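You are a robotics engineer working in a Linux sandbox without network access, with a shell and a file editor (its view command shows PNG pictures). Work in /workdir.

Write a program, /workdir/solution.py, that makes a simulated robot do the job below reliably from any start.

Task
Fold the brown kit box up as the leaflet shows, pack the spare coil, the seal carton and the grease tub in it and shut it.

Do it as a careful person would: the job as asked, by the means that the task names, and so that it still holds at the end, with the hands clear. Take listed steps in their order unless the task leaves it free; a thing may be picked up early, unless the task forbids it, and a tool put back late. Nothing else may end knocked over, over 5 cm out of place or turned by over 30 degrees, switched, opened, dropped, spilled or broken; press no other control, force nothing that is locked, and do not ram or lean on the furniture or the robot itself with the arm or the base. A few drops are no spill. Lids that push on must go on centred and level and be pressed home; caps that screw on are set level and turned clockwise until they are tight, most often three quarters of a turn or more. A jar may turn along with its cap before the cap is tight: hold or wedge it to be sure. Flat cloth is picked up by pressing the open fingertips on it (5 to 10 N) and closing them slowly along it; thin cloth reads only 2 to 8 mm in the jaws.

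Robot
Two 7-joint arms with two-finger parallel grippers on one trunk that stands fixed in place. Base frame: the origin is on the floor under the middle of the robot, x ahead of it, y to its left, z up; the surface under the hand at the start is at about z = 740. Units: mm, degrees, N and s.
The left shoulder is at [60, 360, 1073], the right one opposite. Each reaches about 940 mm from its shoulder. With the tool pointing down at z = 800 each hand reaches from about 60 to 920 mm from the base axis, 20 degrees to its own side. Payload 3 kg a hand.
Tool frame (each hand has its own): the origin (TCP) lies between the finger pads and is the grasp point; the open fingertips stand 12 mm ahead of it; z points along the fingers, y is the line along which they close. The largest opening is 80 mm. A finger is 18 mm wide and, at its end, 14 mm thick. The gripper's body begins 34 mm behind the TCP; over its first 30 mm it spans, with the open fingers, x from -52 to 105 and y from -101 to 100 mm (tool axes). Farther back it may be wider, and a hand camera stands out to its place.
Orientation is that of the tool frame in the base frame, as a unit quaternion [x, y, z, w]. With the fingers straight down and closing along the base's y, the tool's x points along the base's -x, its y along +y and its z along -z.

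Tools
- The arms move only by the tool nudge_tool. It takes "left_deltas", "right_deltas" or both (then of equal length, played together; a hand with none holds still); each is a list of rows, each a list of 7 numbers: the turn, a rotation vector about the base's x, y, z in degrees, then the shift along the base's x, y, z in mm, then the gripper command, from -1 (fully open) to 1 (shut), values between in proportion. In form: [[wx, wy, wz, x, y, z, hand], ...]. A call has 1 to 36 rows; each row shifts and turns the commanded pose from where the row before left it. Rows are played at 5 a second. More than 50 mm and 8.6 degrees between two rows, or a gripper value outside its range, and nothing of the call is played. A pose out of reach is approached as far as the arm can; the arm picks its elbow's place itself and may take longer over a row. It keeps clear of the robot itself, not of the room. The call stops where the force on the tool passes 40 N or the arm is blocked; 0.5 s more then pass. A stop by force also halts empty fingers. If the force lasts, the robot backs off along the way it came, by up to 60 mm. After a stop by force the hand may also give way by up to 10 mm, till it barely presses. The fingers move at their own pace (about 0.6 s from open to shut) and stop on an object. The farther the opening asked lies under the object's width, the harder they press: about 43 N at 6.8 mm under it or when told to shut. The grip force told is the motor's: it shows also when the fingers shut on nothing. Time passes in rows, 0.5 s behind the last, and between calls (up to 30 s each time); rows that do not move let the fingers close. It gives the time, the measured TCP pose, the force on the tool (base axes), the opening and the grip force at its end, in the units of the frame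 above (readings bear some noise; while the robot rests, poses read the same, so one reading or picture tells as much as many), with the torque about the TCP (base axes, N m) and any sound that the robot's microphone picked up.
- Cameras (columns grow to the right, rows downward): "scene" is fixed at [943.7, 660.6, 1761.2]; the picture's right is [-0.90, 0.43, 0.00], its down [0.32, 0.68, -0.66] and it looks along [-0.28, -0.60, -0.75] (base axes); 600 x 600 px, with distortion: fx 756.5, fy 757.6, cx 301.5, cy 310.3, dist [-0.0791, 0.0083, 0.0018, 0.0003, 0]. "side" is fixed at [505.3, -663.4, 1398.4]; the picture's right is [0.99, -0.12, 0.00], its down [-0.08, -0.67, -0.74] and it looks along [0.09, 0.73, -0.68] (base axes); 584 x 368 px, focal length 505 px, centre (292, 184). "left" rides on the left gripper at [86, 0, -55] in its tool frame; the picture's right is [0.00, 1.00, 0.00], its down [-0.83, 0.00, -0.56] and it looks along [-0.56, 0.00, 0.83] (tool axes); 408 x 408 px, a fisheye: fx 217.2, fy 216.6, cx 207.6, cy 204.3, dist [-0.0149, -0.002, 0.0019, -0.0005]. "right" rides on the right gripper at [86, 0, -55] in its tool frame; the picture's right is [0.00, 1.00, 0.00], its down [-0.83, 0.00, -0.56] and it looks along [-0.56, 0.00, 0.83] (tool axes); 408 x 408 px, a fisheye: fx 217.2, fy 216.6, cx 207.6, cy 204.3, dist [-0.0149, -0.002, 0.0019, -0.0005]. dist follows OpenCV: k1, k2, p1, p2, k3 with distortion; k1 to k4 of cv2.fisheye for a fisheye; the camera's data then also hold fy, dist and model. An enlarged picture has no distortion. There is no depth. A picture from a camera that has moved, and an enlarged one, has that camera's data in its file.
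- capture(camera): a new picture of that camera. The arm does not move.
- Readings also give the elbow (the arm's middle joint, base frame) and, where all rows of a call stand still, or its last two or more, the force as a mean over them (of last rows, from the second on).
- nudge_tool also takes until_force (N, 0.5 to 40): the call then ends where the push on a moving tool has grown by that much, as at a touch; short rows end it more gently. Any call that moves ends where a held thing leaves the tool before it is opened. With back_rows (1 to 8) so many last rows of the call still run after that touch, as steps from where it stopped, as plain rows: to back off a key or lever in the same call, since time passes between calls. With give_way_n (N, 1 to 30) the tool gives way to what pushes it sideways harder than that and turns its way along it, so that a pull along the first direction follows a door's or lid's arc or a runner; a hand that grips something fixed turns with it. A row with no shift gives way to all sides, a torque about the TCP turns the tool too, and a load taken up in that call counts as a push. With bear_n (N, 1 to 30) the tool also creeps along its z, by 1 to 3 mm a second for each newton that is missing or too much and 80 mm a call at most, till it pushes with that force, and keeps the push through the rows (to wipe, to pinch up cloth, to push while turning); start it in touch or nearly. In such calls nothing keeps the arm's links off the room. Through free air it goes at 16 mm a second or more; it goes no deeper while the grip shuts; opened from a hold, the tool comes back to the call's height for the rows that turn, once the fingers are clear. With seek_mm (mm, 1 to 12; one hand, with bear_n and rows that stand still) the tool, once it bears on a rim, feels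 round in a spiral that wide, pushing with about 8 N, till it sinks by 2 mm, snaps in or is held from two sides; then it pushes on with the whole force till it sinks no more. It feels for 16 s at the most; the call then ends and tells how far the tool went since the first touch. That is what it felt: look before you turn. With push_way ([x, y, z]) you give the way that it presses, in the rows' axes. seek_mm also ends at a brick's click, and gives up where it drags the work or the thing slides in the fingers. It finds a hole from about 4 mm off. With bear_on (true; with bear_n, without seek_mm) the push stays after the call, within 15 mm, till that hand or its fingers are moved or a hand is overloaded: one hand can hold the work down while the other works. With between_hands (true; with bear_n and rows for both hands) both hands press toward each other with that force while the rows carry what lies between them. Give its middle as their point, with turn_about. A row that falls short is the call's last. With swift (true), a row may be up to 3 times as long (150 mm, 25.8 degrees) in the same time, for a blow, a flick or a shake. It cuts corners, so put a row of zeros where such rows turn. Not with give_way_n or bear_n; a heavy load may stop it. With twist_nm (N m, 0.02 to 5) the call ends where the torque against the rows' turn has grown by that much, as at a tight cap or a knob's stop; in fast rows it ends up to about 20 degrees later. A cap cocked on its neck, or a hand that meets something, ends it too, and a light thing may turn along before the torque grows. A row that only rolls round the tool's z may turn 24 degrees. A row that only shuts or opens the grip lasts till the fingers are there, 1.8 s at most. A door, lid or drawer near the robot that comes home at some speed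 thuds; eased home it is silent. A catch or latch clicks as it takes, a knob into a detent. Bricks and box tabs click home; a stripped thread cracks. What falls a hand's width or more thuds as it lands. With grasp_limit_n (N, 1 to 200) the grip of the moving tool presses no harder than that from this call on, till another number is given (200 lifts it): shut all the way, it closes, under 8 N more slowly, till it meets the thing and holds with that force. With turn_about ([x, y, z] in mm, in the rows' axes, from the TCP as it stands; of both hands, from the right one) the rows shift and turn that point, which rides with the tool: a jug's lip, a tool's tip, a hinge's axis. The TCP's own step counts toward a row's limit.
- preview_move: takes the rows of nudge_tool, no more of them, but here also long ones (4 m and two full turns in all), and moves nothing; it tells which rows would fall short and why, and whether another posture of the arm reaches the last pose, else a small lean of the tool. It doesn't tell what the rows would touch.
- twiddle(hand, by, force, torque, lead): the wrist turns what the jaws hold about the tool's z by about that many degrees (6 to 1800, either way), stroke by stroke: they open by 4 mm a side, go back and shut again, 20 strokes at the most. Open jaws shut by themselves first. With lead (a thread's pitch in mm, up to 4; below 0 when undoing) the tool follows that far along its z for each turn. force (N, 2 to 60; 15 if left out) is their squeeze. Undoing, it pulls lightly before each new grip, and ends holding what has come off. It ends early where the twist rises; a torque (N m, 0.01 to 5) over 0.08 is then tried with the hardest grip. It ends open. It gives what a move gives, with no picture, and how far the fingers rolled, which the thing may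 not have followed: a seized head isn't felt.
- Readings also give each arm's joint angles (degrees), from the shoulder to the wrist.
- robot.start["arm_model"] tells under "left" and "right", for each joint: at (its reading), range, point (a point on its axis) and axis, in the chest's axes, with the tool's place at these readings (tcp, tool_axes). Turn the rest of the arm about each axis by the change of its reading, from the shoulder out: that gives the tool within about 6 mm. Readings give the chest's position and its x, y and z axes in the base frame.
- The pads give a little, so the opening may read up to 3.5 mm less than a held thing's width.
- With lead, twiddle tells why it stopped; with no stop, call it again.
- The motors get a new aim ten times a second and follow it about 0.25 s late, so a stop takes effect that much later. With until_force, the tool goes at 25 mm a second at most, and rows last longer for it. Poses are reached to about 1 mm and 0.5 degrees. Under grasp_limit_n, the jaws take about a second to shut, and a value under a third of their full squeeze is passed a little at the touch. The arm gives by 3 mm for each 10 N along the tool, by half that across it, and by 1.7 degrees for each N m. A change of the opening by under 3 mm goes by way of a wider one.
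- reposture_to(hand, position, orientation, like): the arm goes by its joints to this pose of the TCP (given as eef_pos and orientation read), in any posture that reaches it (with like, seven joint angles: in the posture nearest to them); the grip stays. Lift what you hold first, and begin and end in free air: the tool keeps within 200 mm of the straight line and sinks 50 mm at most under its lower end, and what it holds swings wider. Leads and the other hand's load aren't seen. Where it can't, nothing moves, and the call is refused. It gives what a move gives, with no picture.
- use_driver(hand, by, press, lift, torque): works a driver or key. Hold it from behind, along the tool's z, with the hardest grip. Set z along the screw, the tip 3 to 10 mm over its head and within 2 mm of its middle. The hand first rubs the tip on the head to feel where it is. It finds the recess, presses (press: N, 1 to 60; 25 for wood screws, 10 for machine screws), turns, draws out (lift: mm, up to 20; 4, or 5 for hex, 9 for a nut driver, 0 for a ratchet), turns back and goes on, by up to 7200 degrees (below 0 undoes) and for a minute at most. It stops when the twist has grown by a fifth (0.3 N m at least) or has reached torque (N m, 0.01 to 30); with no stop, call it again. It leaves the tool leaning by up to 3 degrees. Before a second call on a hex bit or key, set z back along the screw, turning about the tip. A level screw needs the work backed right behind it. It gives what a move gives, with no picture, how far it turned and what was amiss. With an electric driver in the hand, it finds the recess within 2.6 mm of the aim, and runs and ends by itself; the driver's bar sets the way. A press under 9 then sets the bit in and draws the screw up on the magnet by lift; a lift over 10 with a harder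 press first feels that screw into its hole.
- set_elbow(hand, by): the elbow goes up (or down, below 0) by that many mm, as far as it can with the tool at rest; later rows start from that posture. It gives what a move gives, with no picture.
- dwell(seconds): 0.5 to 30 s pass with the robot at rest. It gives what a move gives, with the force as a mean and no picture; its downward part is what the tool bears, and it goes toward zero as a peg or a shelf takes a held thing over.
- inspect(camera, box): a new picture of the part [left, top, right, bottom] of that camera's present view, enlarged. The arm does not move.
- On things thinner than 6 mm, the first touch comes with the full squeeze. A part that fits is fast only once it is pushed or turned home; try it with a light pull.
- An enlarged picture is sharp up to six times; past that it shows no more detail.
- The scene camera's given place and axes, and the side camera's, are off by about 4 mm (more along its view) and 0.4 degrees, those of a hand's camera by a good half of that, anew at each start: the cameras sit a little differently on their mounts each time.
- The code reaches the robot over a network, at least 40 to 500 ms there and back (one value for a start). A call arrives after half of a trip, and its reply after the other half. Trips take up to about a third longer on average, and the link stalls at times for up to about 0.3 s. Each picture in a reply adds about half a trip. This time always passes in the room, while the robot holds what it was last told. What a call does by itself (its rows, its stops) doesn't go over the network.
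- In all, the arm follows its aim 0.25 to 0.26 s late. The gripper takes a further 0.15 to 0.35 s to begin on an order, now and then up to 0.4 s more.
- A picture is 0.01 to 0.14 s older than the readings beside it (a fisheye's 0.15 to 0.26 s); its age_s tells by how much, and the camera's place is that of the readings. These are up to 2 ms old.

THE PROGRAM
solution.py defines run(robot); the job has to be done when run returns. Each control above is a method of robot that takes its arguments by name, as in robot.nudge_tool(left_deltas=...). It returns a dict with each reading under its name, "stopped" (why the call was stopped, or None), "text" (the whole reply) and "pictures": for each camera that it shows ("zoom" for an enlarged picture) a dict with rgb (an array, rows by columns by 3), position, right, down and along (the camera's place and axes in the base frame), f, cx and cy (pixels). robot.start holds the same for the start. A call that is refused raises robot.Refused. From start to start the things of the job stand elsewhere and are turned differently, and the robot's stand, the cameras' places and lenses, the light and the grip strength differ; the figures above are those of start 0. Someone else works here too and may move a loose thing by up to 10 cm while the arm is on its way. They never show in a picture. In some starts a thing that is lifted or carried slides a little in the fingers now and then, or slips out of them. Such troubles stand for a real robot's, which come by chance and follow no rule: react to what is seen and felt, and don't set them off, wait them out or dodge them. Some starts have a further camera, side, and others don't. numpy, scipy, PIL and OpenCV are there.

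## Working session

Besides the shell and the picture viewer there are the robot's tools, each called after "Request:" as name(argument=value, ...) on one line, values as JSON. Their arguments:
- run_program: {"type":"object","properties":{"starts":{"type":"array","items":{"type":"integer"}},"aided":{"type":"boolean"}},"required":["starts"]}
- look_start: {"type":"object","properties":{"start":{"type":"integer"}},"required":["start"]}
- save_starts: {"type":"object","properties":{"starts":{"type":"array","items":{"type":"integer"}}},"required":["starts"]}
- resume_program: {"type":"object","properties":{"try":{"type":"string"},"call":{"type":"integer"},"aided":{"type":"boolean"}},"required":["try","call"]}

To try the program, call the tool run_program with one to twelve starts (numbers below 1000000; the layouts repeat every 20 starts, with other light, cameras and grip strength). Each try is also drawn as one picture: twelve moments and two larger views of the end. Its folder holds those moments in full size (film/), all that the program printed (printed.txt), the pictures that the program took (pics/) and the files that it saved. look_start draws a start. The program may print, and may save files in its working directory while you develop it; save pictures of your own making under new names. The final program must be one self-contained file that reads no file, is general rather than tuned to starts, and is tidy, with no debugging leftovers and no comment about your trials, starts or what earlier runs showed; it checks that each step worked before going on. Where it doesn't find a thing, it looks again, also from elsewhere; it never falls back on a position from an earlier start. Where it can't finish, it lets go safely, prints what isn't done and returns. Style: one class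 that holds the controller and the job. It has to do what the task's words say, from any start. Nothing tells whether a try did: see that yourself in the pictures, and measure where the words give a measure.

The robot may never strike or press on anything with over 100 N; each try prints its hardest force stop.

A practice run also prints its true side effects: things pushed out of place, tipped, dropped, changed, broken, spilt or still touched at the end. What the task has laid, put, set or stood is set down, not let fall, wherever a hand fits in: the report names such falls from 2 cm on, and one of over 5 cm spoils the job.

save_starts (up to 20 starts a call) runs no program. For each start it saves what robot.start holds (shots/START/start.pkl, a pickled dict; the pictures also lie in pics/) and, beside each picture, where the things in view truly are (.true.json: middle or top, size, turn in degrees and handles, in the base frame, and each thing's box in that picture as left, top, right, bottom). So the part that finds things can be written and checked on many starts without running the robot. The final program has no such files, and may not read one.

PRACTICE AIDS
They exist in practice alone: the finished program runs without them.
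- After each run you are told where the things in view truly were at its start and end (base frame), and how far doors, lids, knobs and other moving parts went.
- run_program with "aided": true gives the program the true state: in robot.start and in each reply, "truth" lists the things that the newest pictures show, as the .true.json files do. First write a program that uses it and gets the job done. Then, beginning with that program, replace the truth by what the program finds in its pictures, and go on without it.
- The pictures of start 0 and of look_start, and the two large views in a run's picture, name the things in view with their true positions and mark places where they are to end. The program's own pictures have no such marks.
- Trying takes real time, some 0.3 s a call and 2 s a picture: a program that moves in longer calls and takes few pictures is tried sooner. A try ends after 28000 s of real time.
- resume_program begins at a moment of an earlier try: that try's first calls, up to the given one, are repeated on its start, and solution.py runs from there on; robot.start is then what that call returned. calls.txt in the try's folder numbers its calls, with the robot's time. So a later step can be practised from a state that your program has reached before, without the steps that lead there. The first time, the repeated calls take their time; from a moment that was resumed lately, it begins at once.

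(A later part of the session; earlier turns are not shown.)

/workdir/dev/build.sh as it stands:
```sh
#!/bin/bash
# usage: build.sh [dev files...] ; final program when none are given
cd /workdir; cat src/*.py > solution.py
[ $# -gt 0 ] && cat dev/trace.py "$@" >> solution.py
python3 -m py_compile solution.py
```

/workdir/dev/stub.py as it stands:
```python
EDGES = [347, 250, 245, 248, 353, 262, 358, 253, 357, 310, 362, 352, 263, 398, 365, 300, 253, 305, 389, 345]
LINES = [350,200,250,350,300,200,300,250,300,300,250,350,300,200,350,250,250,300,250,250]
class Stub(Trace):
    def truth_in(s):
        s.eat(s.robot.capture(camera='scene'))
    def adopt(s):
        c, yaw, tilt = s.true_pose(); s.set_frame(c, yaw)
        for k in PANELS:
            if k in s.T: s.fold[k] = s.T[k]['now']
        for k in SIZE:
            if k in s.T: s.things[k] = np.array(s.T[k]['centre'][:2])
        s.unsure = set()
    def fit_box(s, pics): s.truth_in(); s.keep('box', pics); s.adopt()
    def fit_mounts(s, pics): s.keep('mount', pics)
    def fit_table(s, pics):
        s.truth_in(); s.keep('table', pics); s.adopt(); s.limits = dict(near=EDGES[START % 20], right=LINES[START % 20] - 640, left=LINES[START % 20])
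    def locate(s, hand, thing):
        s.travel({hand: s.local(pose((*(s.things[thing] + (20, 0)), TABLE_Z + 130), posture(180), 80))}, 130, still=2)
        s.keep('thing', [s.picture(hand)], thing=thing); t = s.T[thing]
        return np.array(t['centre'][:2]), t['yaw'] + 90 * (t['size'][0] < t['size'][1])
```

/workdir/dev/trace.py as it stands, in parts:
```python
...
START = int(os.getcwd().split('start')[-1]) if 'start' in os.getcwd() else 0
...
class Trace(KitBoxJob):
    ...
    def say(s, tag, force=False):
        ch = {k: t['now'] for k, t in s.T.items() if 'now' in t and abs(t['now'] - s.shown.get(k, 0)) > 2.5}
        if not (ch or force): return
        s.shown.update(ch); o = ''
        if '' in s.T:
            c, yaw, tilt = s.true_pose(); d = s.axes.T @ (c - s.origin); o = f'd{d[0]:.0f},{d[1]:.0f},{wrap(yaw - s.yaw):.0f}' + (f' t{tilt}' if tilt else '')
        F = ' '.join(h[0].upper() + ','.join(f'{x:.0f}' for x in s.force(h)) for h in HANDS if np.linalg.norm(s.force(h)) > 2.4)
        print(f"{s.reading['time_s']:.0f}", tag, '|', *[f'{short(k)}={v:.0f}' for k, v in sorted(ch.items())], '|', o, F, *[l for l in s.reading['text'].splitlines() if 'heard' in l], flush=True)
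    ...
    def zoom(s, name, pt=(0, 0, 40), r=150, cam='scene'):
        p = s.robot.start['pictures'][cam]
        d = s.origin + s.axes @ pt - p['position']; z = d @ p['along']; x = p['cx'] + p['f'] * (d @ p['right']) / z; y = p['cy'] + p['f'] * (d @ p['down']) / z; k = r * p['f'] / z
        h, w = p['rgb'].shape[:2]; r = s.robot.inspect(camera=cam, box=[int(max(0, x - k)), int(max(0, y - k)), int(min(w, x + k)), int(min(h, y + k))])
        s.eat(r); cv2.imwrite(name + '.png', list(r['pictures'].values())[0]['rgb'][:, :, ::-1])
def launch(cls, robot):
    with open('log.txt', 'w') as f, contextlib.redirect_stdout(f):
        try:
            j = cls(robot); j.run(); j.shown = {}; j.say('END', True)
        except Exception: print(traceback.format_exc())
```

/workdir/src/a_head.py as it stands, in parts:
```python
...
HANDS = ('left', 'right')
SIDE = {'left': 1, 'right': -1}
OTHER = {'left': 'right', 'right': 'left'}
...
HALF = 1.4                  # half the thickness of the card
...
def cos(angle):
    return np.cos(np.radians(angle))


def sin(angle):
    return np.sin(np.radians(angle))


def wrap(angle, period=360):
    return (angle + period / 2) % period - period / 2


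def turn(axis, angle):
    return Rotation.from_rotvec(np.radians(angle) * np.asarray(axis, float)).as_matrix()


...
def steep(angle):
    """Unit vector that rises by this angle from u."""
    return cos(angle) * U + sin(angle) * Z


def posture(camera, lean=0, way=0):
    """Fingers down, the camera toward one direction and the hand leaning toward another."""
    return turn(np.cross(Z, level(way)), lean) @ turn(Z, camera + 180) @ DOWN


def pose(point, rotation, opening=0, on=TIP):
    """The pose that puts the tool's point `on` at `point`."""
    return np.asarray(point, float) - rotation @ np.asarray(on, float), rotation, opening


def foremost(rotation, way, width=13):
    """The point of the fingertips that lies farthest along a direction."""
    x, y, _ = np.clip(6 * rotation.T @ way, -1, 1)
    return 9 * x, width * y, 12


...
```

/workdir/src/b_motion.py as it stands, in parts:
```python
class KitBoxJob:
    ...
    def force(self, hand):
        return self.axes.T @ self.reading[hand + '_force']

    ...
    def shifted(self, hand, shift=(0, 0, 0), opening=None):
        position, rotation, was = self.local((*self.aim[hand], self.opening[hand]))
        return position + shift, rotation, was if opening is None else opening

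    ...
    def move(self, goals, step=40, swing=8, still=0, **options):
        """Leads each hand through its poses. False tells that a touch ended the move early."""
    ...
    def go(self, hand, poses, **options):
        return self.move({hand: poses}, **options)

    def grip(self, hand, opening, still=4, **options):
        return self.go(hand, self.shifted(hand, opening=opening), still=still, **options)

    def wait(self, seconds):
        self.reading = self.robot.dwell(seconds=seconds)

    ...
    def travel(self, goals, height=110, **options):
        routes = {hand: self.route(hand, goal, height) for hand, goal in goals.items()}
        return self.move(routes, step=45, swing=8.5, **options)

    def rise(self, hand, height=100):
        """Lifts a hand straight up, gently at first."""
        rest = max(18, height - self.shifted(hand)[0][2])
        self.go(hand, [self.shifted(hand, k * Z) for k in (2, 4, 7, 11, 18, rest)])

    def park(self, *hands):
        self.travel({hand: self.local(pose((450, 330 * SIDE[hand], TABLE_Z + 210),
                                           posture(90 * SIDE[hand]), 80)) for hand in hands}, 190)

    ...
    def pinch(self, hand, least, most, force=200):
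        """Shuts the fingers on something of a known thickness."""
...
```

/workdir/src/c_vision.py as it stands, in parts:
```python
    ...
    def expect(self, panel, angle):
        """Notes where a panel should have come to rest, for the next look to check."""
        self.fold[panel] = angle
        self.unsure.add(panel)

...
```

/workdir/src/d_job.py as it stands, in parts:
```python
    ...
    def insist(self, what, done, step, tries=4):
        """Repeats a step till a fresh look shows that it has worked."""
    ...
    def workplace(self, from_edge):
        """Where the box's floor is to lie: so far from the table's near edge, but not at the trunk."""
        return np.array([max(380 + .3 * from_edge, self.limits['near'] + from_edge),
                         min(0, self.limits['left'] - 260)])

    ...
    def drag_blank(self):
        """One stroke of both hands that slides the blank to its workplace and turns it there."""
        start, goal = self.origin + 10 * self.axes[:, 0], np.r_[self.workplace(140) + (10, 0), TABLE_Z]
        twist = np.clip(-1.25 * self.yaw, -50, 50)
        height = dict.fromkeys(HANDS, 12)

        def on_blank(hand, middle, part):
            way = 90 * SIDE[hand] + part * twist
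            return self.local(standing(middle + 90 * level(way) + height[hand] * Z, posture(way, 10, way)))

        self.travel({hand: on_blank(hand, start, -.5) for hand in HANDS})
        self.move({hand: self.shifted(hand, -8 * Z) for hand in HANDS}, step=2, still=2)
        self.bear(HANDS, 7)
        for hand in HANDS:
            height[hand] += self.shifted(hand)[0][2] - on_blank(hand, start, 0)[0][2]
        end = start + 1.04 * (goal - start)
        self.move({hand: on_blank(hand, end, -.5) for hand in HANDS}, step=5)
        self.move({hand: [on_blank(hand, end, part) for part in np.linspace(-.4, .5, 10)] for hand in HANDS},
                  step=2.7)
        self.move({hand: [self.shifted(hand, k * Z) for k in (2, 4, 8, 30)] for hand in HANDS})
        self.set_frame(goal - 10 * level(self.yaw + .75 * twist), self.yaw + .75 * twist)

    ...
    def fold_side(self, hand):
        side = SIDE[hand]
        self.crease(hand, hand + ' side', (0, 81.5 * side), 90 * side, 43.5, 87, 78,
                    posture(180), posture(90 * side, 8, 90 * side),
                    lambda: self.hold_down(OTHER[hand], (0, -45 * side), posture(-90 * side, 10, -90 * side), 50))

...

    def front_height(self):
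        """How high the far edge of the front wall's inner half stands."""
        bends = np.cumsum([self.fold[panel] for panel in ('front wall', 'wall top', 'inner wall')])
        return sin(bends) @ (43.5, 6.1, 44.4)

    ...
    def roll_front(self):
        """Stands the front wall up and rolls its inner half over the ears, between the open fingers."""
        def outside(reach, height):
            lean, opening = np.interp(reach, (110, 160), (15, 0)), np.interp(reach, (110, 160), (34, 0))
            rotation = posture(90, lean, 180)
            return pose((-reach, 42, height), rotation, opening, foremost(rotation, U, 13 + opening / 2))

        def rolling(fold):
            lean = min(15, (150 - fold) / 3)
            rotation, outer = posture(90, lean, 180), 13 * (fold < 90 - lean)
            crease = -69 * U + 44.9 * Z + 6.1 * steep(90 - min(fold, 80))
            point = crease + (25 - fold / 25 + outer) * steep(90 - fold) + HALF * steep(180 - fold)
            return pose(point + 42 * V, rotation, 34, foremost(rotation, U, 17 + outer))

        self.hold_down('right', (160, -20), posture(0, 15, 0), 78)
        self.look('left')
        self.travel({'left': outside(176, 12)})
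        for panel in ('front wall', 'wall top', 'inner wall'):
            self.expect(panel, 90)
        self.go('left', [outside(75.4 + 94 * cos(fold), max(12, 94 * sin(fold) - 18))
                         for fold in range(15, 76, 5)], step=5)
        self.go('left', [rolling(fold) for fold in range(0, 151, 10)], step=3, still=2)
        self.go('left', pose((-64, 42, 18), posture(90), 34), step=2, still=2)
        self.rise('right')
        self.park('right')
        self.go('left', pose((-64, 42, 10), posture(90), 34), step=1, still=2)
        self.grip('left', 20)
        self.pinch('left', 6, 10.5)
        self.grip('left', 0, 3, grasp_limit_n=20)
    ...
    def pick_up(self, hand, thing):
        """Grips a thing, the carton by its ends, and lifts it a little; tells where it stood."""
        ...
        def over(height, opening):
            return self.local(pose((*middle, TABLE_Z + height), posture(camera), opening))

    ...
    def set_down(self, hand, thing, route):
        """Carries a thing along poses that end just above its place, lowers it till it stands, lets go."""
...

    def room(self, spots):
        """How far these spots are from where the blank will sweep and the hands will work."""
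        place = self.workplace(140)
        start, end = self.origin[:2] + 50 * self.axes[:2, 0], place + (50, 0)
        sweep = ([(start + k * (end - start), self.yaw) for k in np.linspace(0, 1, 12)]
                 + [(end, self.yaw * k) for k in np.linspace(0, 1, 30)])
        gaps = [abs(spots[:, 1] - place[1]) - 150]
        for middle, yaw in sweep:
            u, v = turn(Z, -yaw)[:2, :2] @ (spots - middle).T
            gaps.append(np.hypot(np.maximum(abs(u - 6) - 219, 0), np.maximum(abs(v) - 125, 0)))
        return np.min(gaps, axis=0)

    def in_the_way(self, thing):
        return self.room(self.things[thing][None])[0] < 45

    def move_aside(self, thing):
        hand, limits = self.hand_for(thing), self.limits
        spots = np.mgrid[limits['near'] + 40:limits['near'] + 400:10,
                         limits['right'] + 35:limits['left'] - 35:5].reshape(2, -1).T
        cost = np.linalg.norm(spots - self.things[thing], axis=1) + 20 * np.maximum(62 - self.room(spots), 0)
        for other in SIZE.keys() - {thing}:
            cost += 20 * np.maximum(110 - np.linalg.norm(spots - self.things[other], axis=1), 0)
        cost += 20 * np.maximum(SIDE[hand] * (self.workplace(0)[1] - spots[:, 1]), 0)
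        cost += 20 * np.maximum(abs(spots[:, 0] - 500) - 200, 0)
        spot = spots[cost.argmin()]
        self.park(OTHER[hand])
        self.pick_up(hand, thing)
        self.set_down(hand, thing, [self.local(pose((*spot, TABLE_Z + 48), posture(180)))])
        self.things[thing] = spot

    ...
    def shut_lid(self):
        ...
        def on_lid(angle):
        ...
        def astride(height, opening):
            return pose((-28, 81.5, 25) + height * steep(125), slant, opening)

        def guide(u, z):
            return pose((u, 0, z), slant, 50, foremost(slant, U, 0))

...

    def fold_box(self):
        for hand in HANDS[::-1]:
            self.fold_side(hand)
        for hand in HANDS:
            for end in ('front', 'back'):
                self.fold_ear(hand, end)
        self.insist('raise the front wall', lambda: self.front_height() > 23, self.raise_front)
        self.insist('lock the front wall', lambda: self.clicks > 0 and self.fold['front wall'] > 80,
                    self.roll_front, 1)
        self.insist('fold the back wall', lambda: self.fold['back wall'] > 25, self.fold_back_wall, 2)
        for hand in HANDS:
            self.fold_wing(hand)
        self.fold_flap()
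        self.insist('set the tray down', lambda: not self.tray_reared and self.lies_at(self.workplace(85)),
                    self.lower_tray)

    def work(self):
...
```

View /tmp/m.png

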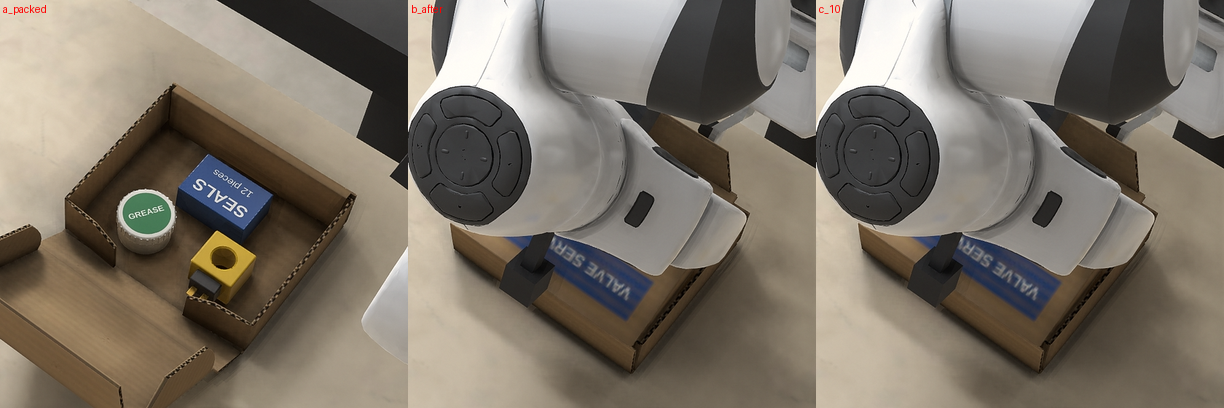

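```bash
cd /workdir/runs && for s in 100 33 80 21 23; do echo == $s; grep -E ' (ls|rs)=' 043_start$s/log.txt | cut -c1-110 | grep -v lift_edge | grep -v ':42[02] '; done; for s in 100 23; do cut -c1-140 043_start$s/log.txt | sed -n '1,/fold the right side/p' | grep -v 'stopped in'; done
```

```text
== 100
203 overfold:424 | rbe=-14 rfe=-14 rs=86 | d1,0,0 L-2,5,22
293 overfold:424 | lbe=-13 lfe=-13 ls=86 | d0,0,0 R-1,-6,20
328 step:472 | lfe=68 ls=89 | d-0,-0,0 t1 R-3,-2,18
333 step:473 | lfe=150 ls=83 | d1,-1,0 R-2,-1,18
376 step:472 | lbe=68 ls=89 | d-0,-0,0 t1 R-3,-4,17
381 step:473 | lbe=144 ls=80 | d0,0,0 R-4,-4,20
423 step:472 | rfe=65 rs=90 | d-0,-0,0 t1 L-5,1,19
428 step:473 | rfe=146 rs=84 | d0,0,0 L-6,2,18
468 step:472 | rbe=68 rs=89 | d0,0,0 L-3,2,18
474 step:473 | rbe=144 rs=84 | d0,0,0 L-4,1,18
684 END | fw=11 lbe=82 lfe=86 ls=79 rbe=83 rfe=83 rs=82 wt=18 | d0,0,0 
== 33
171 overfold:424 | rbe=-12 rfe=-12 rs=86 | d1,0,0 L-2,5,19
261 overfold:424 | lbe=-11 lfe=-11 ls=85 | d0,0,0 R-2,-3,22
298 step:472 | lfe=69 ls=90 | d1,0,0 t1 R-4,-1,18
302 step:473 | lfe=146 ls=83 | d1,0,0 R-3,-0,19
310 step:476 | lfe=84 ls=80 | d1,0,0 R-4,-1,18
344 step:472 | lbe=69 ls=90 | d-0,-0,0 t1 R-2,-2,18
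349 step:473 | lbe=144 ls=80 | d0,0,0 R-1,-2,20
394 step:472 | rfe=66 rs=90 | d-0,-0,0 t1 L-3,-0,18
399 step:473 | rfe=146 rs=83 | d1,0,0 L-4,-1,17
441 step:472 | rbe=69 rs=90 | d-0,-1,0 t1 L-3,4,20
447 step:473 | rbe=145 rs=82 | d0,-1,0 L-3,4,21
603 END | fw=11 lbe=82 lfe=83 ls=79 rbe=83 rfe=84 rs=80 wt=16 | d0,0,0 
== 80
137 overfold:424 | rbe=-13 rfe=-13 rs=85 | d0,0,0 L-3,5,19
208 overfold:424 | lbe=-13 lfe=-13 ls=86 | d1,0,0 R-1,-5,20
234 step:472 | lfe=68 ls=90 | d-0,-0,0 t1 R-4,-3,19
239 step:473 | lfe=146 ls=83 | d0,0,0 R-5,-4,18
272 step:472 | lbe=67 ls=89 | d-0,-0,0 t1 R-3,-5,20
277 step:473 | lbe=145 ls=80 | d0,0,0 R-2,-6,20
312 step:472 | rfe=67 rs=89 | d-0,-0,0 t1 L-5,4,20
317 step:473 | rfe=148 rs=85 | d0,0,0 L-4,3,18
323 step:476 | rfe=84 rs=82 | d0,0,0 L-4,3,18
349 step:472 | rbe=69 rs=90 | d-0,-0,0 t1 L-2,5,18
354 step:473 | rbe=143 rs=82 | d0,0,0 L-2,6,19
522 roll_front:532 | iw=104 ls=84 wt=39 | d1,0,0 L4,-1,7 R-2,-3,20
528 roll_front:534 | rs=85 | d-8,1,0 
534 roll_front:537 | fw=91 ls=87 wt=58 | d2,0,0 
538 roll_front:541 | rs=88 | d3,-1,0 L0,0,3
580 END | fw=51 iw=70 lbe=82 lfe=84 ls=86 rbe=81 rfe=84 rs=86 wt=38 | d0,0,0 t7 
== 21
151 overfold:424 | rbe=-13 rfe=-13 rs=86 | d0,-1,0 L-2,6,20
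225 overfold:424 | lbe=-12 lfe=-12 ls=85 | d0,0,0 R-1,-4,20
254 step:472 | lfe=69 ls=89 | d1,0,0 t1 R-5,-4,19
259 step:473 | lfe=147 ls=82 | d1,0,0 R-4,-4,20
295 step:472 | lbe=65 ls=90 | d-0,-0,0 t1 R-1,2,18
300 step:473 | lbe=148 ls=83 | d0,0,0 R-2,1,20
339 step:472 | rfe=66 rs=91 | d-0,-0,0 t1 L-5,4,20
344 step:473 | rfe=148 rs=83 | d0,0,0 L-4,4,20
379 step:472 | rbe=67 rs=91 | d0,-1,0 t1 L-3,6,19
384 step:473 | rbe=145 rs=81 | d0,-1,0 L-2,5,18
510 roll_front:531 | fw=86 iw=51 lfe=89 ls=89 rfe=89 wt=82 | d1,1,0 L7,0,3 R-1,-3,20
518 roll_front:534 | rs=89 | d-7,1,0 
1144 10s | bw=87 f=-62 fw=89 iw=96 lbe=89 lfe=90 ls=90 lw=93 l=73 rbe=84 rfe=90 rs=90 rw=94 wt=83 | d20,-1,0 
1175 40s | bw=87 f=-62 fw=89 iw=96 lbe=89 lfe=90 ls=90 lw=93 l=73 rbe=84 rfe=90 rs=90 rw=94 wt=83 | d20,-1,0 
1184 END | bw=87 f=-49 fw=89 iw=96 lbe=87 lfe=90 ls=90 lw=93 l=58 rbe=87 rfe=90 rs=90 rw=94 wt=83 | d0,0,0 
== 23
206 overfold:424 | rbe=-14 rfe=-14 rs=86 | d1,0,0 L-2,5,20
284 overfold:424 | lbe=-16 lfe=-16 ls=86 | d0,0,0 R-1,-5,20
312 step:472 | lfe=67 ls=91 | d1,0,0 t1 L-2,-0,-0 R-5,-3,18
317 step:473 | lfe=145 ls=84 | d1,0,0 R-5,-3,17
351 step:472 | lbe=69 ls=90 | d-0,0,0 t1 R-4,-2,18
356 step:473 | lbe=146 ls=84 | d0,0,0 R-4,-3,19
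392 step:472 | rfe=67 rs=90 | d1,0,0 t1 L-4,3,19
397 step:473 | rfe=146 rs=84 | d1,0,0 L-4,3,19
433 step:472 | rbe=68 rs=90 | d-0,0,0 t1 L-2,4,21
438 step:473 | rbe=146 rs=81 | d0,0,0 L-2,4,20
618 roll_front:534 | rs=86 | d-7,-0,0 
626 roll_front:537 | fw=91 iw=121 ls=87 wt=58 | d2,-1,0 t1 
674 END | fw=51 iw=70 lbe=82 lfe=84 ls=87 rbe=81 rfe=84 rs=86 wt=39 | d0,0,0  heard: thud
5 ## clear the spare coil away J 24,-15,-3,139,-1,56,-68 12,-15,9,140,3,55,-72 | | d0,0,0 
44 ## lay the blank straight J 9,12,13,123,10,41,-76 11,9,2,127,14,43,-86 | | d0,0,0 
80 ## lay the blank straight AGAIN J 16,12,6,123,12,42,-77 8,8,5,128,13,42,-86 | | d0,0,0 
121 ## fold the right side J 14,2,6,137,15,39,-81 0,2,20,137,15,39,-81 | | d0,0,0 
4 ## clear the grease tub away J 17,-15,4,139,1,56,-70 25,-15,-4,139,-1,55,-68 | | d0,0,0 
36 ## lay the blank straight J 24,-14,0,155,15,36,-78 25,-13,2,154,16,35,-77 | | d0,0,0 
63 ## lay the blank straight AGAIN J 23,-14,1,156,16,36,-78 28,-13,-1,154,15,35,-75 | | d0,0,0 
99 ## lay the blank straight AGAIN J 20,-13,2,154,16,36,-82 33,-10,-6,151,13,35,-73 | | d0,0,0 
137 ## fold the right side J -10,-9,33,148,23,38,-85 40,-8,-18,148,11,36,-76 | | d0,0,0 
```

```bash
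cd /workdir && python3 - <<'EOF'
p='src/d_job.py'; s=open(p).read()
def rep(a,b):
    global s
    assert s.count(a)==1,(s.count(a),a)
    s=s.replace(a,b)
rep("43.5, 87, 78,","43.5, 91, 84,")
rep("for end in ('front', 'back'):","for end in ('back', 'front'):")
rep("""    def front_height(self):""","""    def square_sides(self):
        \"\"\"Presses both sides upright, which brings the ears down for the front wall to roll over.\"\"\"
        def beside(gap):
            rotations = {hand: posture(90 * SIDE[hand], 8, 90 * SIDE[hand]) for hand in HANDS}
            return {hand: pose((0, SIDE[hand] * (81.5 + HALF + gap), 30), rotation, 0,
                               foremost(rotation, -SIDE[hand] * V)) for hand, rotation in rotations.items()}

        self.travel(beside(20))
        self.move(beside(4), step=4)
        self.move(beside(-2), step=1, still=5)
        self.move(beside(15), step=4)

    def front_height(self):""")
rep("""        self.insist('raise the front wall', lambda: self.front_height() > 23, self.raise_front)
""","""        self.insist('raise the front wall', lambda: self.front_height() > 18, self.raise_front)
        self.square_sides()
""")
a=s.index("        def outside(reach, height):"); b=s.index("        def rolling(fold):")
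s=s[:a]+'''        def outside(fold, gap=0):
            opening = np.interp(fold, (55, 70), (0, 34))
            rotation = posture(90, np.interp(fold, (20, 50), (0, 15)), 180)
            reach = np.interp(fold, (30, 65), (68, 75.4)) + 94 * cos(fold) + gap
            return pose((-reach, 42, max(5, 94 * sin(fold) - 18)), rotation, opening,
                        foremost(rotation, U, 13 + opening / 2))

'''+s[b:]
rep("outside(176, 12)","outside(15, 12)")
rep("""        self.go('left', [outside(75.4 + 94 * cos(fold), max(12, 94 * sin(fold) - 18))
                         for fold in range(15, 76, 5)], step=5)""","""        self.go('left', [outside(fold) for fold in range(15, 76, 5)], step=3)""")
a=s.index("    def room("); b=s.index("    def in_the_way(")
s=s[:a]+'''    def turn_left(self):
        """How far the blank has still to turn. If it lies the wrong way round, its lid goes by the right."""
        return wrap(-self.yaw - 40) + 40

    def room(self, spots):
        """How far these spots are from where the blank will sweep and the hands will work."""
        place = self.workplace(140)
        start, end = self.origin[:2] + 10 * self.axes[:2, 0], place + (10, 0)
        sweep = ([(start + k * (end - start), self.yaw) for k in np.linspace(0, 1, 12)]
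                 + [(end, self.yaw + k * self.turn_left()) for k in np.linspace(0, 1, 30)])
        gaps = [abs(spots[:, 1] - place[1]) - 150]
        for middle, yaw in sweep:
            u, v = turn(Z, -yaw)[:2, :2] @ (spots - middle).T
            gaps.append(np.min([np.hypot(np.maximum(abs(u - mid) - length, 0), np.maximum(abs(v) - width, 0))
                                for mid, length, width in ((46, 219, 80), (40, 172, 125))], axis=0))
        return np.min(gaps, axis=0)

'''+s[b:]
rep("twist = np.clip(-1.25 * self.yaw, -50, 50)","twist = np.clip(1.25 * self.turn_left(), -50, 50)")
a=s.index("        def guide(u, z):"); b=s.index("    def fold_box(")
s=s[:a]+'''        def ahead(u, z):
            return pose((u, 0, z), slant, 50, foremost(slant, U, 0))

        def behind(u, z):
            rotation = posture(0, 40, 0)
            return pose((u, 0, z), rotation, 50, foremost(rotation, -U, 0))

        def on_flap(lid, flap, gap=0):
            u, _, z = (69 * U + 44.9 * Z + 128 * steep(lid) + 17 * steep(lid + flap)
                       + (HALF + gap) * steep(lid + flap - 90))
            return ahead(u, z)

        start, flap = self.fold['back wall'] - 8, self.fold['flap']
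        position, rotation, opening = on_lid(start)
        self.travel({'left': astride(50, 30), 'right': (position + 25 * U, rotation, opening)}, 190)
        self.go('left', astride(0, 30), step=6, still=1)
        self.pinch('left', 1, 5)
        self.go('right', [on_lid(angle) for angle in np.linspace(start, 120, 30)], step=8, still=2)
        self.grip('left', 22)
        self.go('left', [astride(45, 22), ahead(-100, 75), ahead(-90, 40)], step=12)
        self.go('left', ahead(-71, 38), step=2)
        self.go('right', [on_lid(angle) for angle in range(123, 158, 2)], step=4, still=2)
        if flap < 90:
            self.go('left', [ahead(-100, 42), ahead(-100, 112), on_flap(155, flap, 10)], step=8)
            self.go('left', on_flap(155, flap, -1), step=2, still=1)
            self.go('right', [self.shifted('right', 14 * steep(65)), behind(88, 70), behind(80, 38)], step=8)
            self.go('right', behind(70.4, 38), step=2, still=1)
            for lid, flap in ((156, 85), (158, 105), (161, 112), (165, 112), (168, 106)):
                self.go('left', on_flap(lid, flap), step=1.2, still=1)
            position, rotation, opening = on_lid(166)
            self.go('right', [behind(82, 40), behind(85, 75), (position + 15 * Z, rotation, opening)], step=8)
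            self.go('right', on_lid(168), step=2, still=1)
            self.go('left', self.shifted('left', (-25, 0, 6)), step=2, still=1)
        for angle in range(159 if flap == self.fold['flap'] else 171, 190, 3):
            self.go('right', on_lid(angle), step=1, still=2)
            if self.force('right')[2] > 15:
                break
        self.wait(3)
        for panel in ('back wall', 'lid', 'flap'):
            self.expect(panel, 90)
        self.go('left', self.shifted('left', -20 * U), step=5)
        self.rise('right')
        self.rise('left')

'''+s[b:]
rep("self.park(OTHER[hand])\n        self.pick_up(hand, thing)\n        self.set_down(hand, thing, [self.local","self.park(OTHER[hand])\n        self.pick_up(hand, thing)\n        self.set_down(hand, thing, [self.local")
open(p,'w').write(s)
EOF
cat > dev/e.py <<'EOF'
FLAP = {120: 100, 41: 60, 58: 60, 43: 70, 53: 55, 25: 100}.get(START, 60)
class E(Stub):
    most_fails = 5
    def shut_lid(s):
        s.verbose = True
        try: super().shut_lid()
        finally:
            s.verbose = False; s.park('left', 'right'); s.zoom('b_after')
        s.wait(10); s.zoom('c_10'); s.shown = {}; s.say('10s', True); s.wait(30); s.zoom('d_40'); s.shown = {}; s.say('40s', True)
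def run(robot): launch(E, robot)
EOF
dev/build.sh dev/stub.py dev/e.py && echo ok
```

```text
ok
```

Request:
run_program(starts=[120,41,58,43,53], aided=true)

```text
start 120: the program ran to its end; ended at 1187 s after 596 calls; force stops 0; side effects: none; picture: runs/044_start120/film.png
truly, at the start (base frame, mm): brown kit box middle [551.0, -33.0, 741.0], turned -101.0 degrees; spare coil middle [527.0, 181.0, 754.0], turned 120.0 degrees; brown kit box inside top [553.0, -34.0, 743.0], turned -101.0 degrees; seal carton middle [693.0, 196.0, 753.0], turned 73.0 degrees; grease tub middle [635.0, -268.0, 754.0], turned 151.0 degrees; sprue bush middle [628.0, 407.0, 761.0], turned -90.0 degrees; brown kit box right back ear middle [619.0, -152.0, 741.0], turned to 0.0 degrees (shut 90.0, open 0.0); brown kit box right lid wing middle [708.0, -160.0, 741.0], turned to 0.0 degrees (shut 90.0, open 0.0); locating ring middle [538.0, 402.0, 745.0], turned 90.0 degrees; lifting eye middle [688.0, 407.0, 773.0], turned -90.0 degrees; brown kit box right side middle [530.0, -134.0, 741.0], turned to 0.0 degrees (shut 90.0, open 0.0); guide pillar middle [628.0, 467.0, 761.0], turned -90.0 degrees; core insert middle [538.0, 465.0, 751.0], turned -90.0 degrees; spacer block middle [443.0, 457.0, 757.0], turned -90.0 degrees; brown kit box lid middle [724.0, -68.0, 741.0], turned to 0.0 degrees (shut 90.0, open 0.0); brown kit box back wall middle [640.0, -51.0, 741.0], turned to -0.0 degrees (shut 90.0, open 0.0)
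truly, at the end (base frame, mm): brown kit box middle [427.0, 0.0, 741.0], turned -90.0 degrees; spare coil middle [462.0, 34.0, 757.0], turned 90.0 degrees; brown kit box inside top [429.0, 0.0, 743.0], turned -90.0 degrees; seal carton middle [405.0, -1.0, 756.0], turned 91.0 degrees; grease tub middle [464.0, -34.0, 756.0], turned 150.0 degrees; brown kit box right lid wing middle [505.0, -77.0, 840.0], turned to 92.2 degrees (shut 90.0, open 0.0); brown kit box left lid wing middle [504.0, 76.0, 840.0], turned to 94.6 degrees (shut 90.0, open 0.0); brown kit box lid flap middle [500.0, 0.0, 901.0], turned to 91.7 degrees (shut 90.0, open 0.0); brown kit box lid middle [520.0, 0.0, 838.0], turned to 43.4 degrees (shut 90.0, open 0.0); brown kit box right side middle [427.0, -82.0, 763.0], turned to 89.5 degrees (shut 90.0, open 0.0); brown kit box left side middle [427.0, 81.0, 763.0], turned to 89.5 degrees (shut 90.0, open 0.0); brown kit box right back ear middle [495.0, -58.0, 763.0], turned to 86.2 degrees (shut 90.0, open 0.0); brown kit box left back ear middle [494.0, 57.0, 763.0], turned to 86.3 degrees (shut 90.0, open 0.0); brown kit box right front ear middle [361.0, -55.0, 763.0], turned to 89.5 degrees (shut 90.0, open 0.0); brown kit box left front ear middle [361.0, 54.0, 763.0], turned to 89.5 degrees (shut 90.0, open 0.0); brown kit box back wall middle [510.0, 0.0, 758.0], turned to 49.7 degrees (shut 90.0, open 0.0)
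truly, parts that move: brown kit box right back ear turns from 90 (shut) to 0 (open) degrees: 0 at the start, -58.9 to 147.8 on the way, 86.2 at the end; brown kit box right lid wing turns from 90 (shut) to 0 (open) degrees: 0 at the start, -0.1 to 157.2 on the way, 92.2 at the end; brown kit box right side turns from 90 (shut) to 0 (open) degrees: 0 at the start, 0 to 154.6 on the way, 89.5 at the end; brown kit box lid turns from 90 (shut) to 0 (open) degrees: 0 at the start, -0.3 to 76.6 on the way, 43.4 at the end; brown kit box back wall turns from 90 (shut) to 0 (open) degrees: -0 at the start, -1.5 to 90.6 on the way, 49.7 at the end; brown kit box right front ear turns from 90 (shut) to 0 (open) degrees: -0 at the start, -58.9 to 145.4 on the way, 89.5 at the end; brown kit box left front ear turns from 90 (shut) to 0 (open) degrees: -0 at the start, -60.4 to 148.2 on the way, 89.5 at the end; brown kit box left side turns from 90 (shut) to 0 (open) degrees: 0 at the start, 0 to 155 on the way, 89.5 at the end

start 41: the program ran to its end; ended at 1006 s after 524 calls; force stops 3, the hardest at 40 N; side effects: none; picture: runs/044_start41/film.png
truly, at the start (base frame, mm): brown kit box middle [390.0, -89.0, 741.0], turned -114.0 degrees; spare coil middle [427.0, 167.0, 754.0], turned -111.0 degrees; brown kit box inside top [391.0, -90.0, 743.0], turned -114.0 degrees; seal carton middle [531.0, 97.0, 753.0], turned -155.0 degrees; grease tub middle [425.0, -312.0, 754.0], turned 148.0 degrees; brown kit box right lid wing middle [514.0, -248.0, 741.0], turned to 0.0 degrees (shut 90.0, open 0.0); lifting eye middle [588.0, 257.0, 773.0], turned -90.0 degrees; brown kit box lid flap middle [624.0, -195.0, 741.0], turned to 0.0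 degrees (shut 90.0, open 0.0); sprue bush middle [528.0, 257.0, 761.0], turned -90.0 degrees; brown kit box lid middle [550.0, -162.0, 741.0], turned to -0.0 degrees (shut 90.0, open 0.0); brown kit box right back ear middle [429.0, -220.0, 741.0], turned to 0.0 degrees (shut 90.0, open 0.0); return spring middle [588.0, 317.0, 769.0], turned -90.0 degrees; guide pillar middle [528.0, 317.0, 761.0], turned -90.0 degrees; locating ring middle [438.0, 252.0, 745.0], turned 90.0 degrees; brown kit box left back ear middle [514.0, -32.0, 741.0], turned to 0.0 degrees (shut 90.0, open 0.0); brown kit box left side middle [432.0, 5.0, 741.0], turned to 0.0 degrees (shut 90.0, open 0.0)
truly, at the end (base frame, mm): brown kit box middle [404.0, -62.0, 784.0], turned -90.0 degrees; spare coil middle [427.0, 167.0, 754.0], turned -111.0 degrees; brown kit box inside top [407.0, -62.0, 784.0], turned -90.0 degrees; seal carton middle [539.0, 154.0, 753.0], turned -90.0 degrees; grease tub middle [425.0, -312.0, 754.0], turned 148.0 degrees; brown kit box left front ear middle [366.0, -8.0, 842.0], turned to 89.5 degrees (shut 90.0, open 0.0); brown kit box right front ear middle [367.0, -117.0, 842.0], turned to 89.5 degrees (shut 90.0, open 0.0); brown kit box right side middle [419.0, -143.0, 801.0], turned to 89.9 degrees (shut 90.0, open 0.0); brown kit box left side middle [417.0, 20.0, 801.0], turned to 89.6 degrees (shut 90.0, open 0.0); brown kit box wall top middle [379.0, -62.0, 859.0], turned to 85.0 degrees (shut 90.0, open 0.0); brown kit box front wall middle [363.0, -62.0, 844.0], turned to 89.3 degrees (shut 90.0, open 0.0); brown kit box inner wall middle [370.0, -62.0, 840.0], turned to 94.0 degrees (shut 90.0, open 0.0); brown kit box left back ear middle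 [471.0, -4.0, 759.0], turned to 85.0 degrees (shut 90.0, open 0.0); brown kit box right back ear middle [471.0, -119.0, 759.0], turned to 85.3 degrees (shut 90.0, open 0.0); locating ring middle [438.0, 252.0, 745.0], turned 90.0 degrees; brown kit box left lid wing middle [568.0, 15.0, 758.0], turned to 95.8 degrees (shut 90.0, open 0.0)
truly, parts that move: brown kit box right lid wing turns from 90 (shut) to 0 (open) degrees: 0 at the start, 0 to 160.6 on the way, 94.3 at the end; brown kit box lid flap turns from 90 (shut) to 0 (open) degrees: 0 at the start, 0 to 0.5 on the way, 0.5 at the end; brown kit box lid turns from 90 (shut) to 0 (open) degrees: -0 at the start, -0.1 to 1.1 on the way, -0 at the end; brown kit box right back ear turns from 90 (shut) to 0 (open) degrees: 0 at the start, -63.8 to 148.1 on the way, 85.3 at the end; brown kit box left back ear turns from 90 (shut) to 0 (open) degrees: 0 at the start, -65.5 to 147.7 on the way, 85 at the end; brown kit box left side turns from 90 (shut) to 0 (open) degrees: 0 at the start, -0.1 to 156.6 on the way, 89.6 at the end; brown kit box back wall turns from 90 (shut) to 0 (open) degrees: -0 at the start, -1 to 85.6 on the way, 38.3 at the end; brown kit box right side turns from 90 (shut) to 0 (open) degrees: 0 at the start, 0 to 156.1 on the way, 89.9 at the end

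start 58: the program ran to its end; ended at 1351 s after 684 calls; force stops 1, the hardest at 40 N; side effects: none; picture: runs/044_start58/film.png
truly, at the start (base frame, mm): brown kit box middle [707.0, -101.0, 741.0], turned 87.0 degrees; spare coil middle [563.0, 164.0, 754.0], turned -12.0 degrees; brown kit box inside top [705.0, -101.0, 743.0], turned 87.0 degrees; seal carton middle [679.0, 138.0, 753.0], turned 109.0 degrees; grease tub middle [618.0, -287.0, 754.0], turned 105.0 degrees; brown kit box left back ear middle [613.0, -199.0, 741.0], turned to 0.0 degrees (shut 90.0, open 0.0); brown kit box left lid wing middle [524.0, -186.0, 741.0], turned to 0.0 degrees (shut 90.0, open 0.0); brown kit box left side middle [703.0, -204.0, 741.0], turned to 0.0 degrees (shut 90.0, open 0.0); brown kit box right back ear middle [622.0, 6.0, 741.0], turned to 0.0 degrees (shut 90.0, open 0.0); brown kit box right lid wing middle [532.0, 0.0, 741.0], turned to 0.0 degrees (shut 90.0, open 0.0); locating ring middle [588.0, 302.0, 745.0], turned 90.0 degrees; brown kit box back wall middle [616.0, -97.0, 741.0], turned to -0.0 degrees (shut 90.0, open 0.0); sprue bush middle [678.0, 307.0, 761.0], turned -90.0 degrees; brown kit box lid middle [531.0, -93.0, 741.0], turned to 0.0 degrees (shut 90.0, open 0.0); brown kit box right side middle [712.0, 2.0, 741.0], turned to 0.0 degrees (shut 90.0, open 0.0); lifting eye middle [738.0, 307.0, 773.0], turned -90.0 degrees
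truly, at the end (base frame, mm): brown kit box middle [476.0, -9.0, 741.0], turned -89.0 degrees; spare coil middle [508.0, 24.0, 757.0], turned 0.0 degrees; brown kit box inside top [478.0, -9.0, 743.0], turned -89.0 degrees; seal carton middle [454.0, -9.0, 756.0], turned 91.0 degrees; grease tub middle [508.0, -50.0, 756.0], turned 104.0 degrees; brown kit box left lid wing middle [624.0, 68.0, 819.0], turned to 94.7 degrees (shut 90.0, open 0.0); brown kit box right lid wing middle [625.0, -83.0, 819.0], turned to 96.6 degrees (shut 90.0, open 0.0); brown kit box right side middle [477.0, -91.0, 763.0], turned to 89.2 degrees (shut 90.0, open 0.0); brown kit box left side middle [475.0, 73.0, 763.0], turned to 89.7 degrees (shut 90.0, open 0.0); brown kit box left back ear middle [543.0, 49.0, 763.0], turned to 84.9 degrees (shut 90.0, open 0.0); brown kit box right back ear middle [545.0, -66.0, 763.0], turned to 84.1 degrees (shut 90.0, open 0.0); brown kit box right front ear middle [410.0, -64.0, 763.0], turned to 89.5 degrees (shut 90.0, open 0.0); brown kit box left front ear middle [409.0, 45.0, 763.0], turned to 89.5 degrees (shut 90.0, open 0.0); brown kit box lid middle [632.0, -7.0, 804.0], turned to -0.3 degrees (shut 90.0, open 0.0); brown kit box lid flap middle [682.0, -7.0, 859.0], turned to 59.1 degrees (shut 90.0, open 0.0); locating ring middle [588.0, 302.0, 745.0], turned 90.0 degrees
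truly, parts that move: brown kit box left back ear turns from 90 (shut) to 0 (open) degrees: 0 at the start, -57.7 to 148.8 on the way, 84.9 at the end; brown kit box left lid wing turns from 90 (shut) to 0 (open) degrees: 0 at the start, 0 to 161.1 on the way, 94.7 at the end; brown kit box left side turns from 90 (shut) to 0 (open) degrees: 0 at the start, -0.1 to 154.3 on the way, 89.7 at the end; brown kit box right back ear turns from 90 (shut) to 0 (open) degrees: 0 at the start, -60.6 to 146.1 on the way, 84.1 at the end; brown kit box right lid wing turns from 90 (shut) to 0 (open) degrees: 0 at the start, 0 to 164.2 on the way, 96.6 at the end; brown kit box back wall turns from 90 (shut) to 0 (open) degrees: -0 at the start, -1.7 to 85.2 on the way, 36.2 at the end; brown kit box lid turns from 90 (shut) to 0 (open) degrees: 0 at the start, -0.3 to 1.6 on the way, -0.3 at the end; brown kit box right side turns from 90 (shut) to 0 (open) degrees: 0 at the start, 0 to 155.1 on the way, 89.2 at the end

start 43: the program ran to its end; ended at 996 s after 532 calls; force stops 3, the hardest at 40 N; side effects: none; picture: runs/044_start43/film.png
truly, at the start (base frame, mm): brown kit box middle [412.0, -26.0, 741.0], turned -23.0 degrees; spare coil middle [663.0, 337.0, 754.0], turned 160.0 degrees; brown kit box inside top [413.0, -24.0, 743.0], turned -23.0 degrees; seal carton middle [359.0, 291.0, 753.0], turned 37.0 degrees; grease tub middle [563.0, -177.0, 754.0], turned 168.0 degrees; lifting eye middle [588.0, 407.0, 773.0], turned -90.0 degrees; sprue bush middle [528.0, 407.0, 761.0], turned -90.0 degrees; return spring middle [588.0, 467.0, 769.0], turned -90.0 degrees; guide pillar middle [528.0, 467.0, 761.0], turned -90.0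 degrees; pin holder middle [558.0, 467.0, 754.0], turned -90.0 degrees; brown kit box lid flap middle [511.0, 212.0, 741.0], turned to 0.0 degrees (shut 90.0, open 0.0); return spring middle [588.0, 527.0, 769.0], turned -90.0 degrees; locating ring middle [438.0, 402.0, 745.0], turned 90.0 degrees; brown kit box right front ear middle [471.0, -151.0, 741.0], turned to -0.0 degrees (shut 90.0, open 0.0); guide pillar middle [528.0, 527.0, 761.0], turned -90.0 degrees; brown kit box right lid wing middle [567.0, 104.0, 741.0], turned to 0.0 degrees (shut 90.0, open 0.0)
truly, at the end (base frame, mm): brown kit box middle [404.0, -1.0, 784.0], turned -90.0 degrees; spare coil middle [663.0, 337.0, 754.0], turned 160.0 degrees; brown kit box inside top [406.0, -1.0, 784.0], turned -90.0 degrees; seal carton middle [359.0, 291.0, 753.0], turned 37.0 degrees; grease tub middle [558.0, -215.0, 754.0], turned 169.0 degrees; brown kit box left front ear middle [365.0, 54.0, 842.0], turned to 89.5 degrees (shut 90.0, open 0.0); brown kit box right front ear middle [366.0, -56.0, 842.0], turned to 89.5 degrees (shut 90.0, open 0.0); brown kit box left side middle [417.0, 81.0, 801.0], turned to 89.2 degrees (shut 90.0, open 0.0); brown kit box right side middle [417.0, -83.0, 801.0], turned to 88.7 degrees (shut 90.0, open 0.0); brown kit box wall top middle [379.0, -1.0, 859.0], turned to 81.8 degrees (shut 90.0, open 0.0); brown kit box inner wall middle [369.0, -1.0, 841.0], turned to 97.1 degrees (shut 90.0, open 0.0); brown kit box front wall middle [363.0, -1.0, 844.0], turned to 89.4 degrees (shut 90.0, open 0.0); brown kit box left back ear middle [470.0, 57.0, 759.0], turned to 84.5 degrees (shut 90.0, open 0.0); brown kit box right back ear middle [471.0, -58.0, 759.0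], turned to 84.3 degrees (shut 90.0, open 0.0); brown kit box left lid wing middle [567.0, 75.0, 757.0], turned to 96.9 degrees (shut 90.0, open 0.0); brown kit box right lid wing middle [568.0, -77.0, 758.0], turned to 92.4 degrees (shut 90.0, open 0.0)
truly, parts that move: brown kit box lid flap turns from 90 (shut) to 0 (open) degrees: 0 at the start, 0 to 0.4 on the way, 0.4 at the end; brown kit box right front ear turns from 90 (shut) to 0 (open) degrees: -0 at the start, -62.5 to 148.4 on the way, 89.5 at the end; brown kit box right lid wing turns from 90 (shut) to 0 (open) degrees: 0 at the start, 0 to 157.4 on the way, 92.4 at the end; brown kit box lid turns from 90 (shut) to 0 (open) degrees: 0 at the start, -0.7 to 1.7 on the way, -0 at the end; brown kit box left lid wing turns from 90 (shut) to 0 (open) degrees: 0 at the start, -0.1 to 164.7 on the way, 96.9 at the end; brown kit box inner wall turns from 90 (shut) to 0 (open) degrees: 0 at the start, -0.5 to 109.1 on the way, 97.1 at the end; brown kit box wall top turns from 90 (shut) to 0 (open) degrees: -0 at the start, -0.9 to 97.7 on the way, 81.8 at the end; brown kit box right side turns from 90 (shut) to 0 (open) degrees: 0 at the start, 0 to 155.9 on the way, 88.7 at the end

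start 53: the program ran to its end; ended at 414 s after 228 calls; force stops 0; side effects: none; picture: runs/044_start53/film.png
truly, at the start (base frame, mm): brown kit box middle [588.0, -136.0, 741.0], turned -88.0 degrees; spare coil middle [616.0, 134.0, 754.0], turned 9.0 degrees; brown kit box inside top [590.0, -136.0, 743.0], turned -88.0 degrees; seal carton middle [493.0, 162.0, 753.0], turned 170.0 degrees; grease tub middle [653.0, -320.0, 754.0], turned -125.0 degrees; sprue bush middle [678.0, 257.0, 761.0], turned -90.0 degrees; locating ring middle [588.0, 252.0, 745.0], turned 90.0 degrees; lifting eye middle [738.0, 257.0, 773.0], turned -90.0 degrees; core insert middle [588.0, 315.0, 751.0], turned -90.0 degrees; spacer block middle [493.0, 307.0, 757.0], turned -90.0 degrees; guide pillar middle [678.0, 317.0, 761.0], turned -90.0 degrees; return spring middle [738.0, 317.0, 769.0], turned -90.0 degrees; pin holder middle [708.0, 317.0, 754.0], turned -90.0 degrees; brown kit box left side middle [585.0, -33.0, 741.0], turned to 0.0 degrees (shut 90.0, open 0.0); core insert middle [588.0, 377.0, 751.0], turned -90.0 degrees; brown kit box left back ear middle [675.0, -30.0, 741.0], turned to 0.0 degrees (shut 90.0, open 0.0)
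truly, at the end (base frame, mm): brown kit box middle [550.0, -66.0, 742.0], turned -91.0 degrees; spare coil middle [618.0, 155.0, 754.0], turned 0.0 degrees; brown kit box inside top [551.0, -66.0, 743.0], turned -91.0 degrees; seal carton middle [493.0, 162.0, 753.0], turned 170.0 degrees; grease tub middle [653.0, -320.0, 754.0], turned -125.0 degrees; brown kit box right side middle [548.0, -150.0, 763.0], turned to 81.2 degrees (shut 90.0, open 0.0); brown kit box left side middle [551.0, 18.0, 763.0], turned to 83.5 degrees (shut 90.0, open 0.0); brown kit box right back ear middle [618.0, -128.0, 766.0], turned to 81.6 degrees (shut 90.0, open 0.0); brown kit box left back ear middle [619.0, -7.0, 766.0], turned to 84.1 degrees (shut 90.0, open 0.0); brown kit box right front ear middle [459.0, -163.0, 761.0], turned to -32.0 degrees (shut 90.0, open 0.0); brown kit box left front ear middle [482.0, -7.0, 766.0], turned to 84.1 degrees (shut 90.0, open 0.0); locating ring middle [588.0, 252.0, 745.0], turned 90.0 degrees; sprue bush middle [678.0, 257.0, 761.0], turned -90.0 degrees; brown kit box right lid wing middle [727.0, -162.0, 742.0], turned to 0.1 degrees (shut 90.0, open 0.0); brown kit box left lid wing middle [730.0, 24.0, 742.0], turned to 0.1 degrees (shut 90.0, open 0.0); lifting eye middle [738.0, 257.0, 773.0], turned -90.0 degrees
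truly, parts that move: brown kit box left side turns from 90 (shut) to 0 (open) degrees: 0 at the start, 0 to 153.2 on the way, 83.5 at the end; brown kit box left back ear turns from 90 (shut) to 0 (open) degrees: 0 at the start, -54.2 to 148.2 on the way, 84.1 at the end; brown kit box right front ear turns from 90 (shut) to 0 (open) degrees: -0 at the start, -62.2 to 0.1 on the way, -32 at the end; brown kit box wall top turns from 90 (shut) to 0 (open) degrees: -0 at the start, -0 to 0.2 on the way, 0.1 at the end; brown kit box front wall turns from 90 (shut) to 0 (open) degrees: -0 at the start, -0.1 to 1.2 on the way, -0 at the end; brown kit box inner wall turns from 90 (shut) to 0 (open) degrees: 0 at the start, 0 to 0.1 on the way, 0.1 at the end; brown kit box right side turns from 90 (shut) to 0 (open) degrees: 0 at the start, 0 to 155.6 on the way, 81.2 at the end; brown kit box left front ear turns from 90 (shut) to 0 (open) degrees: -0 at the start, -54.3 to 148.6 on the way, 84.1 at the end
```

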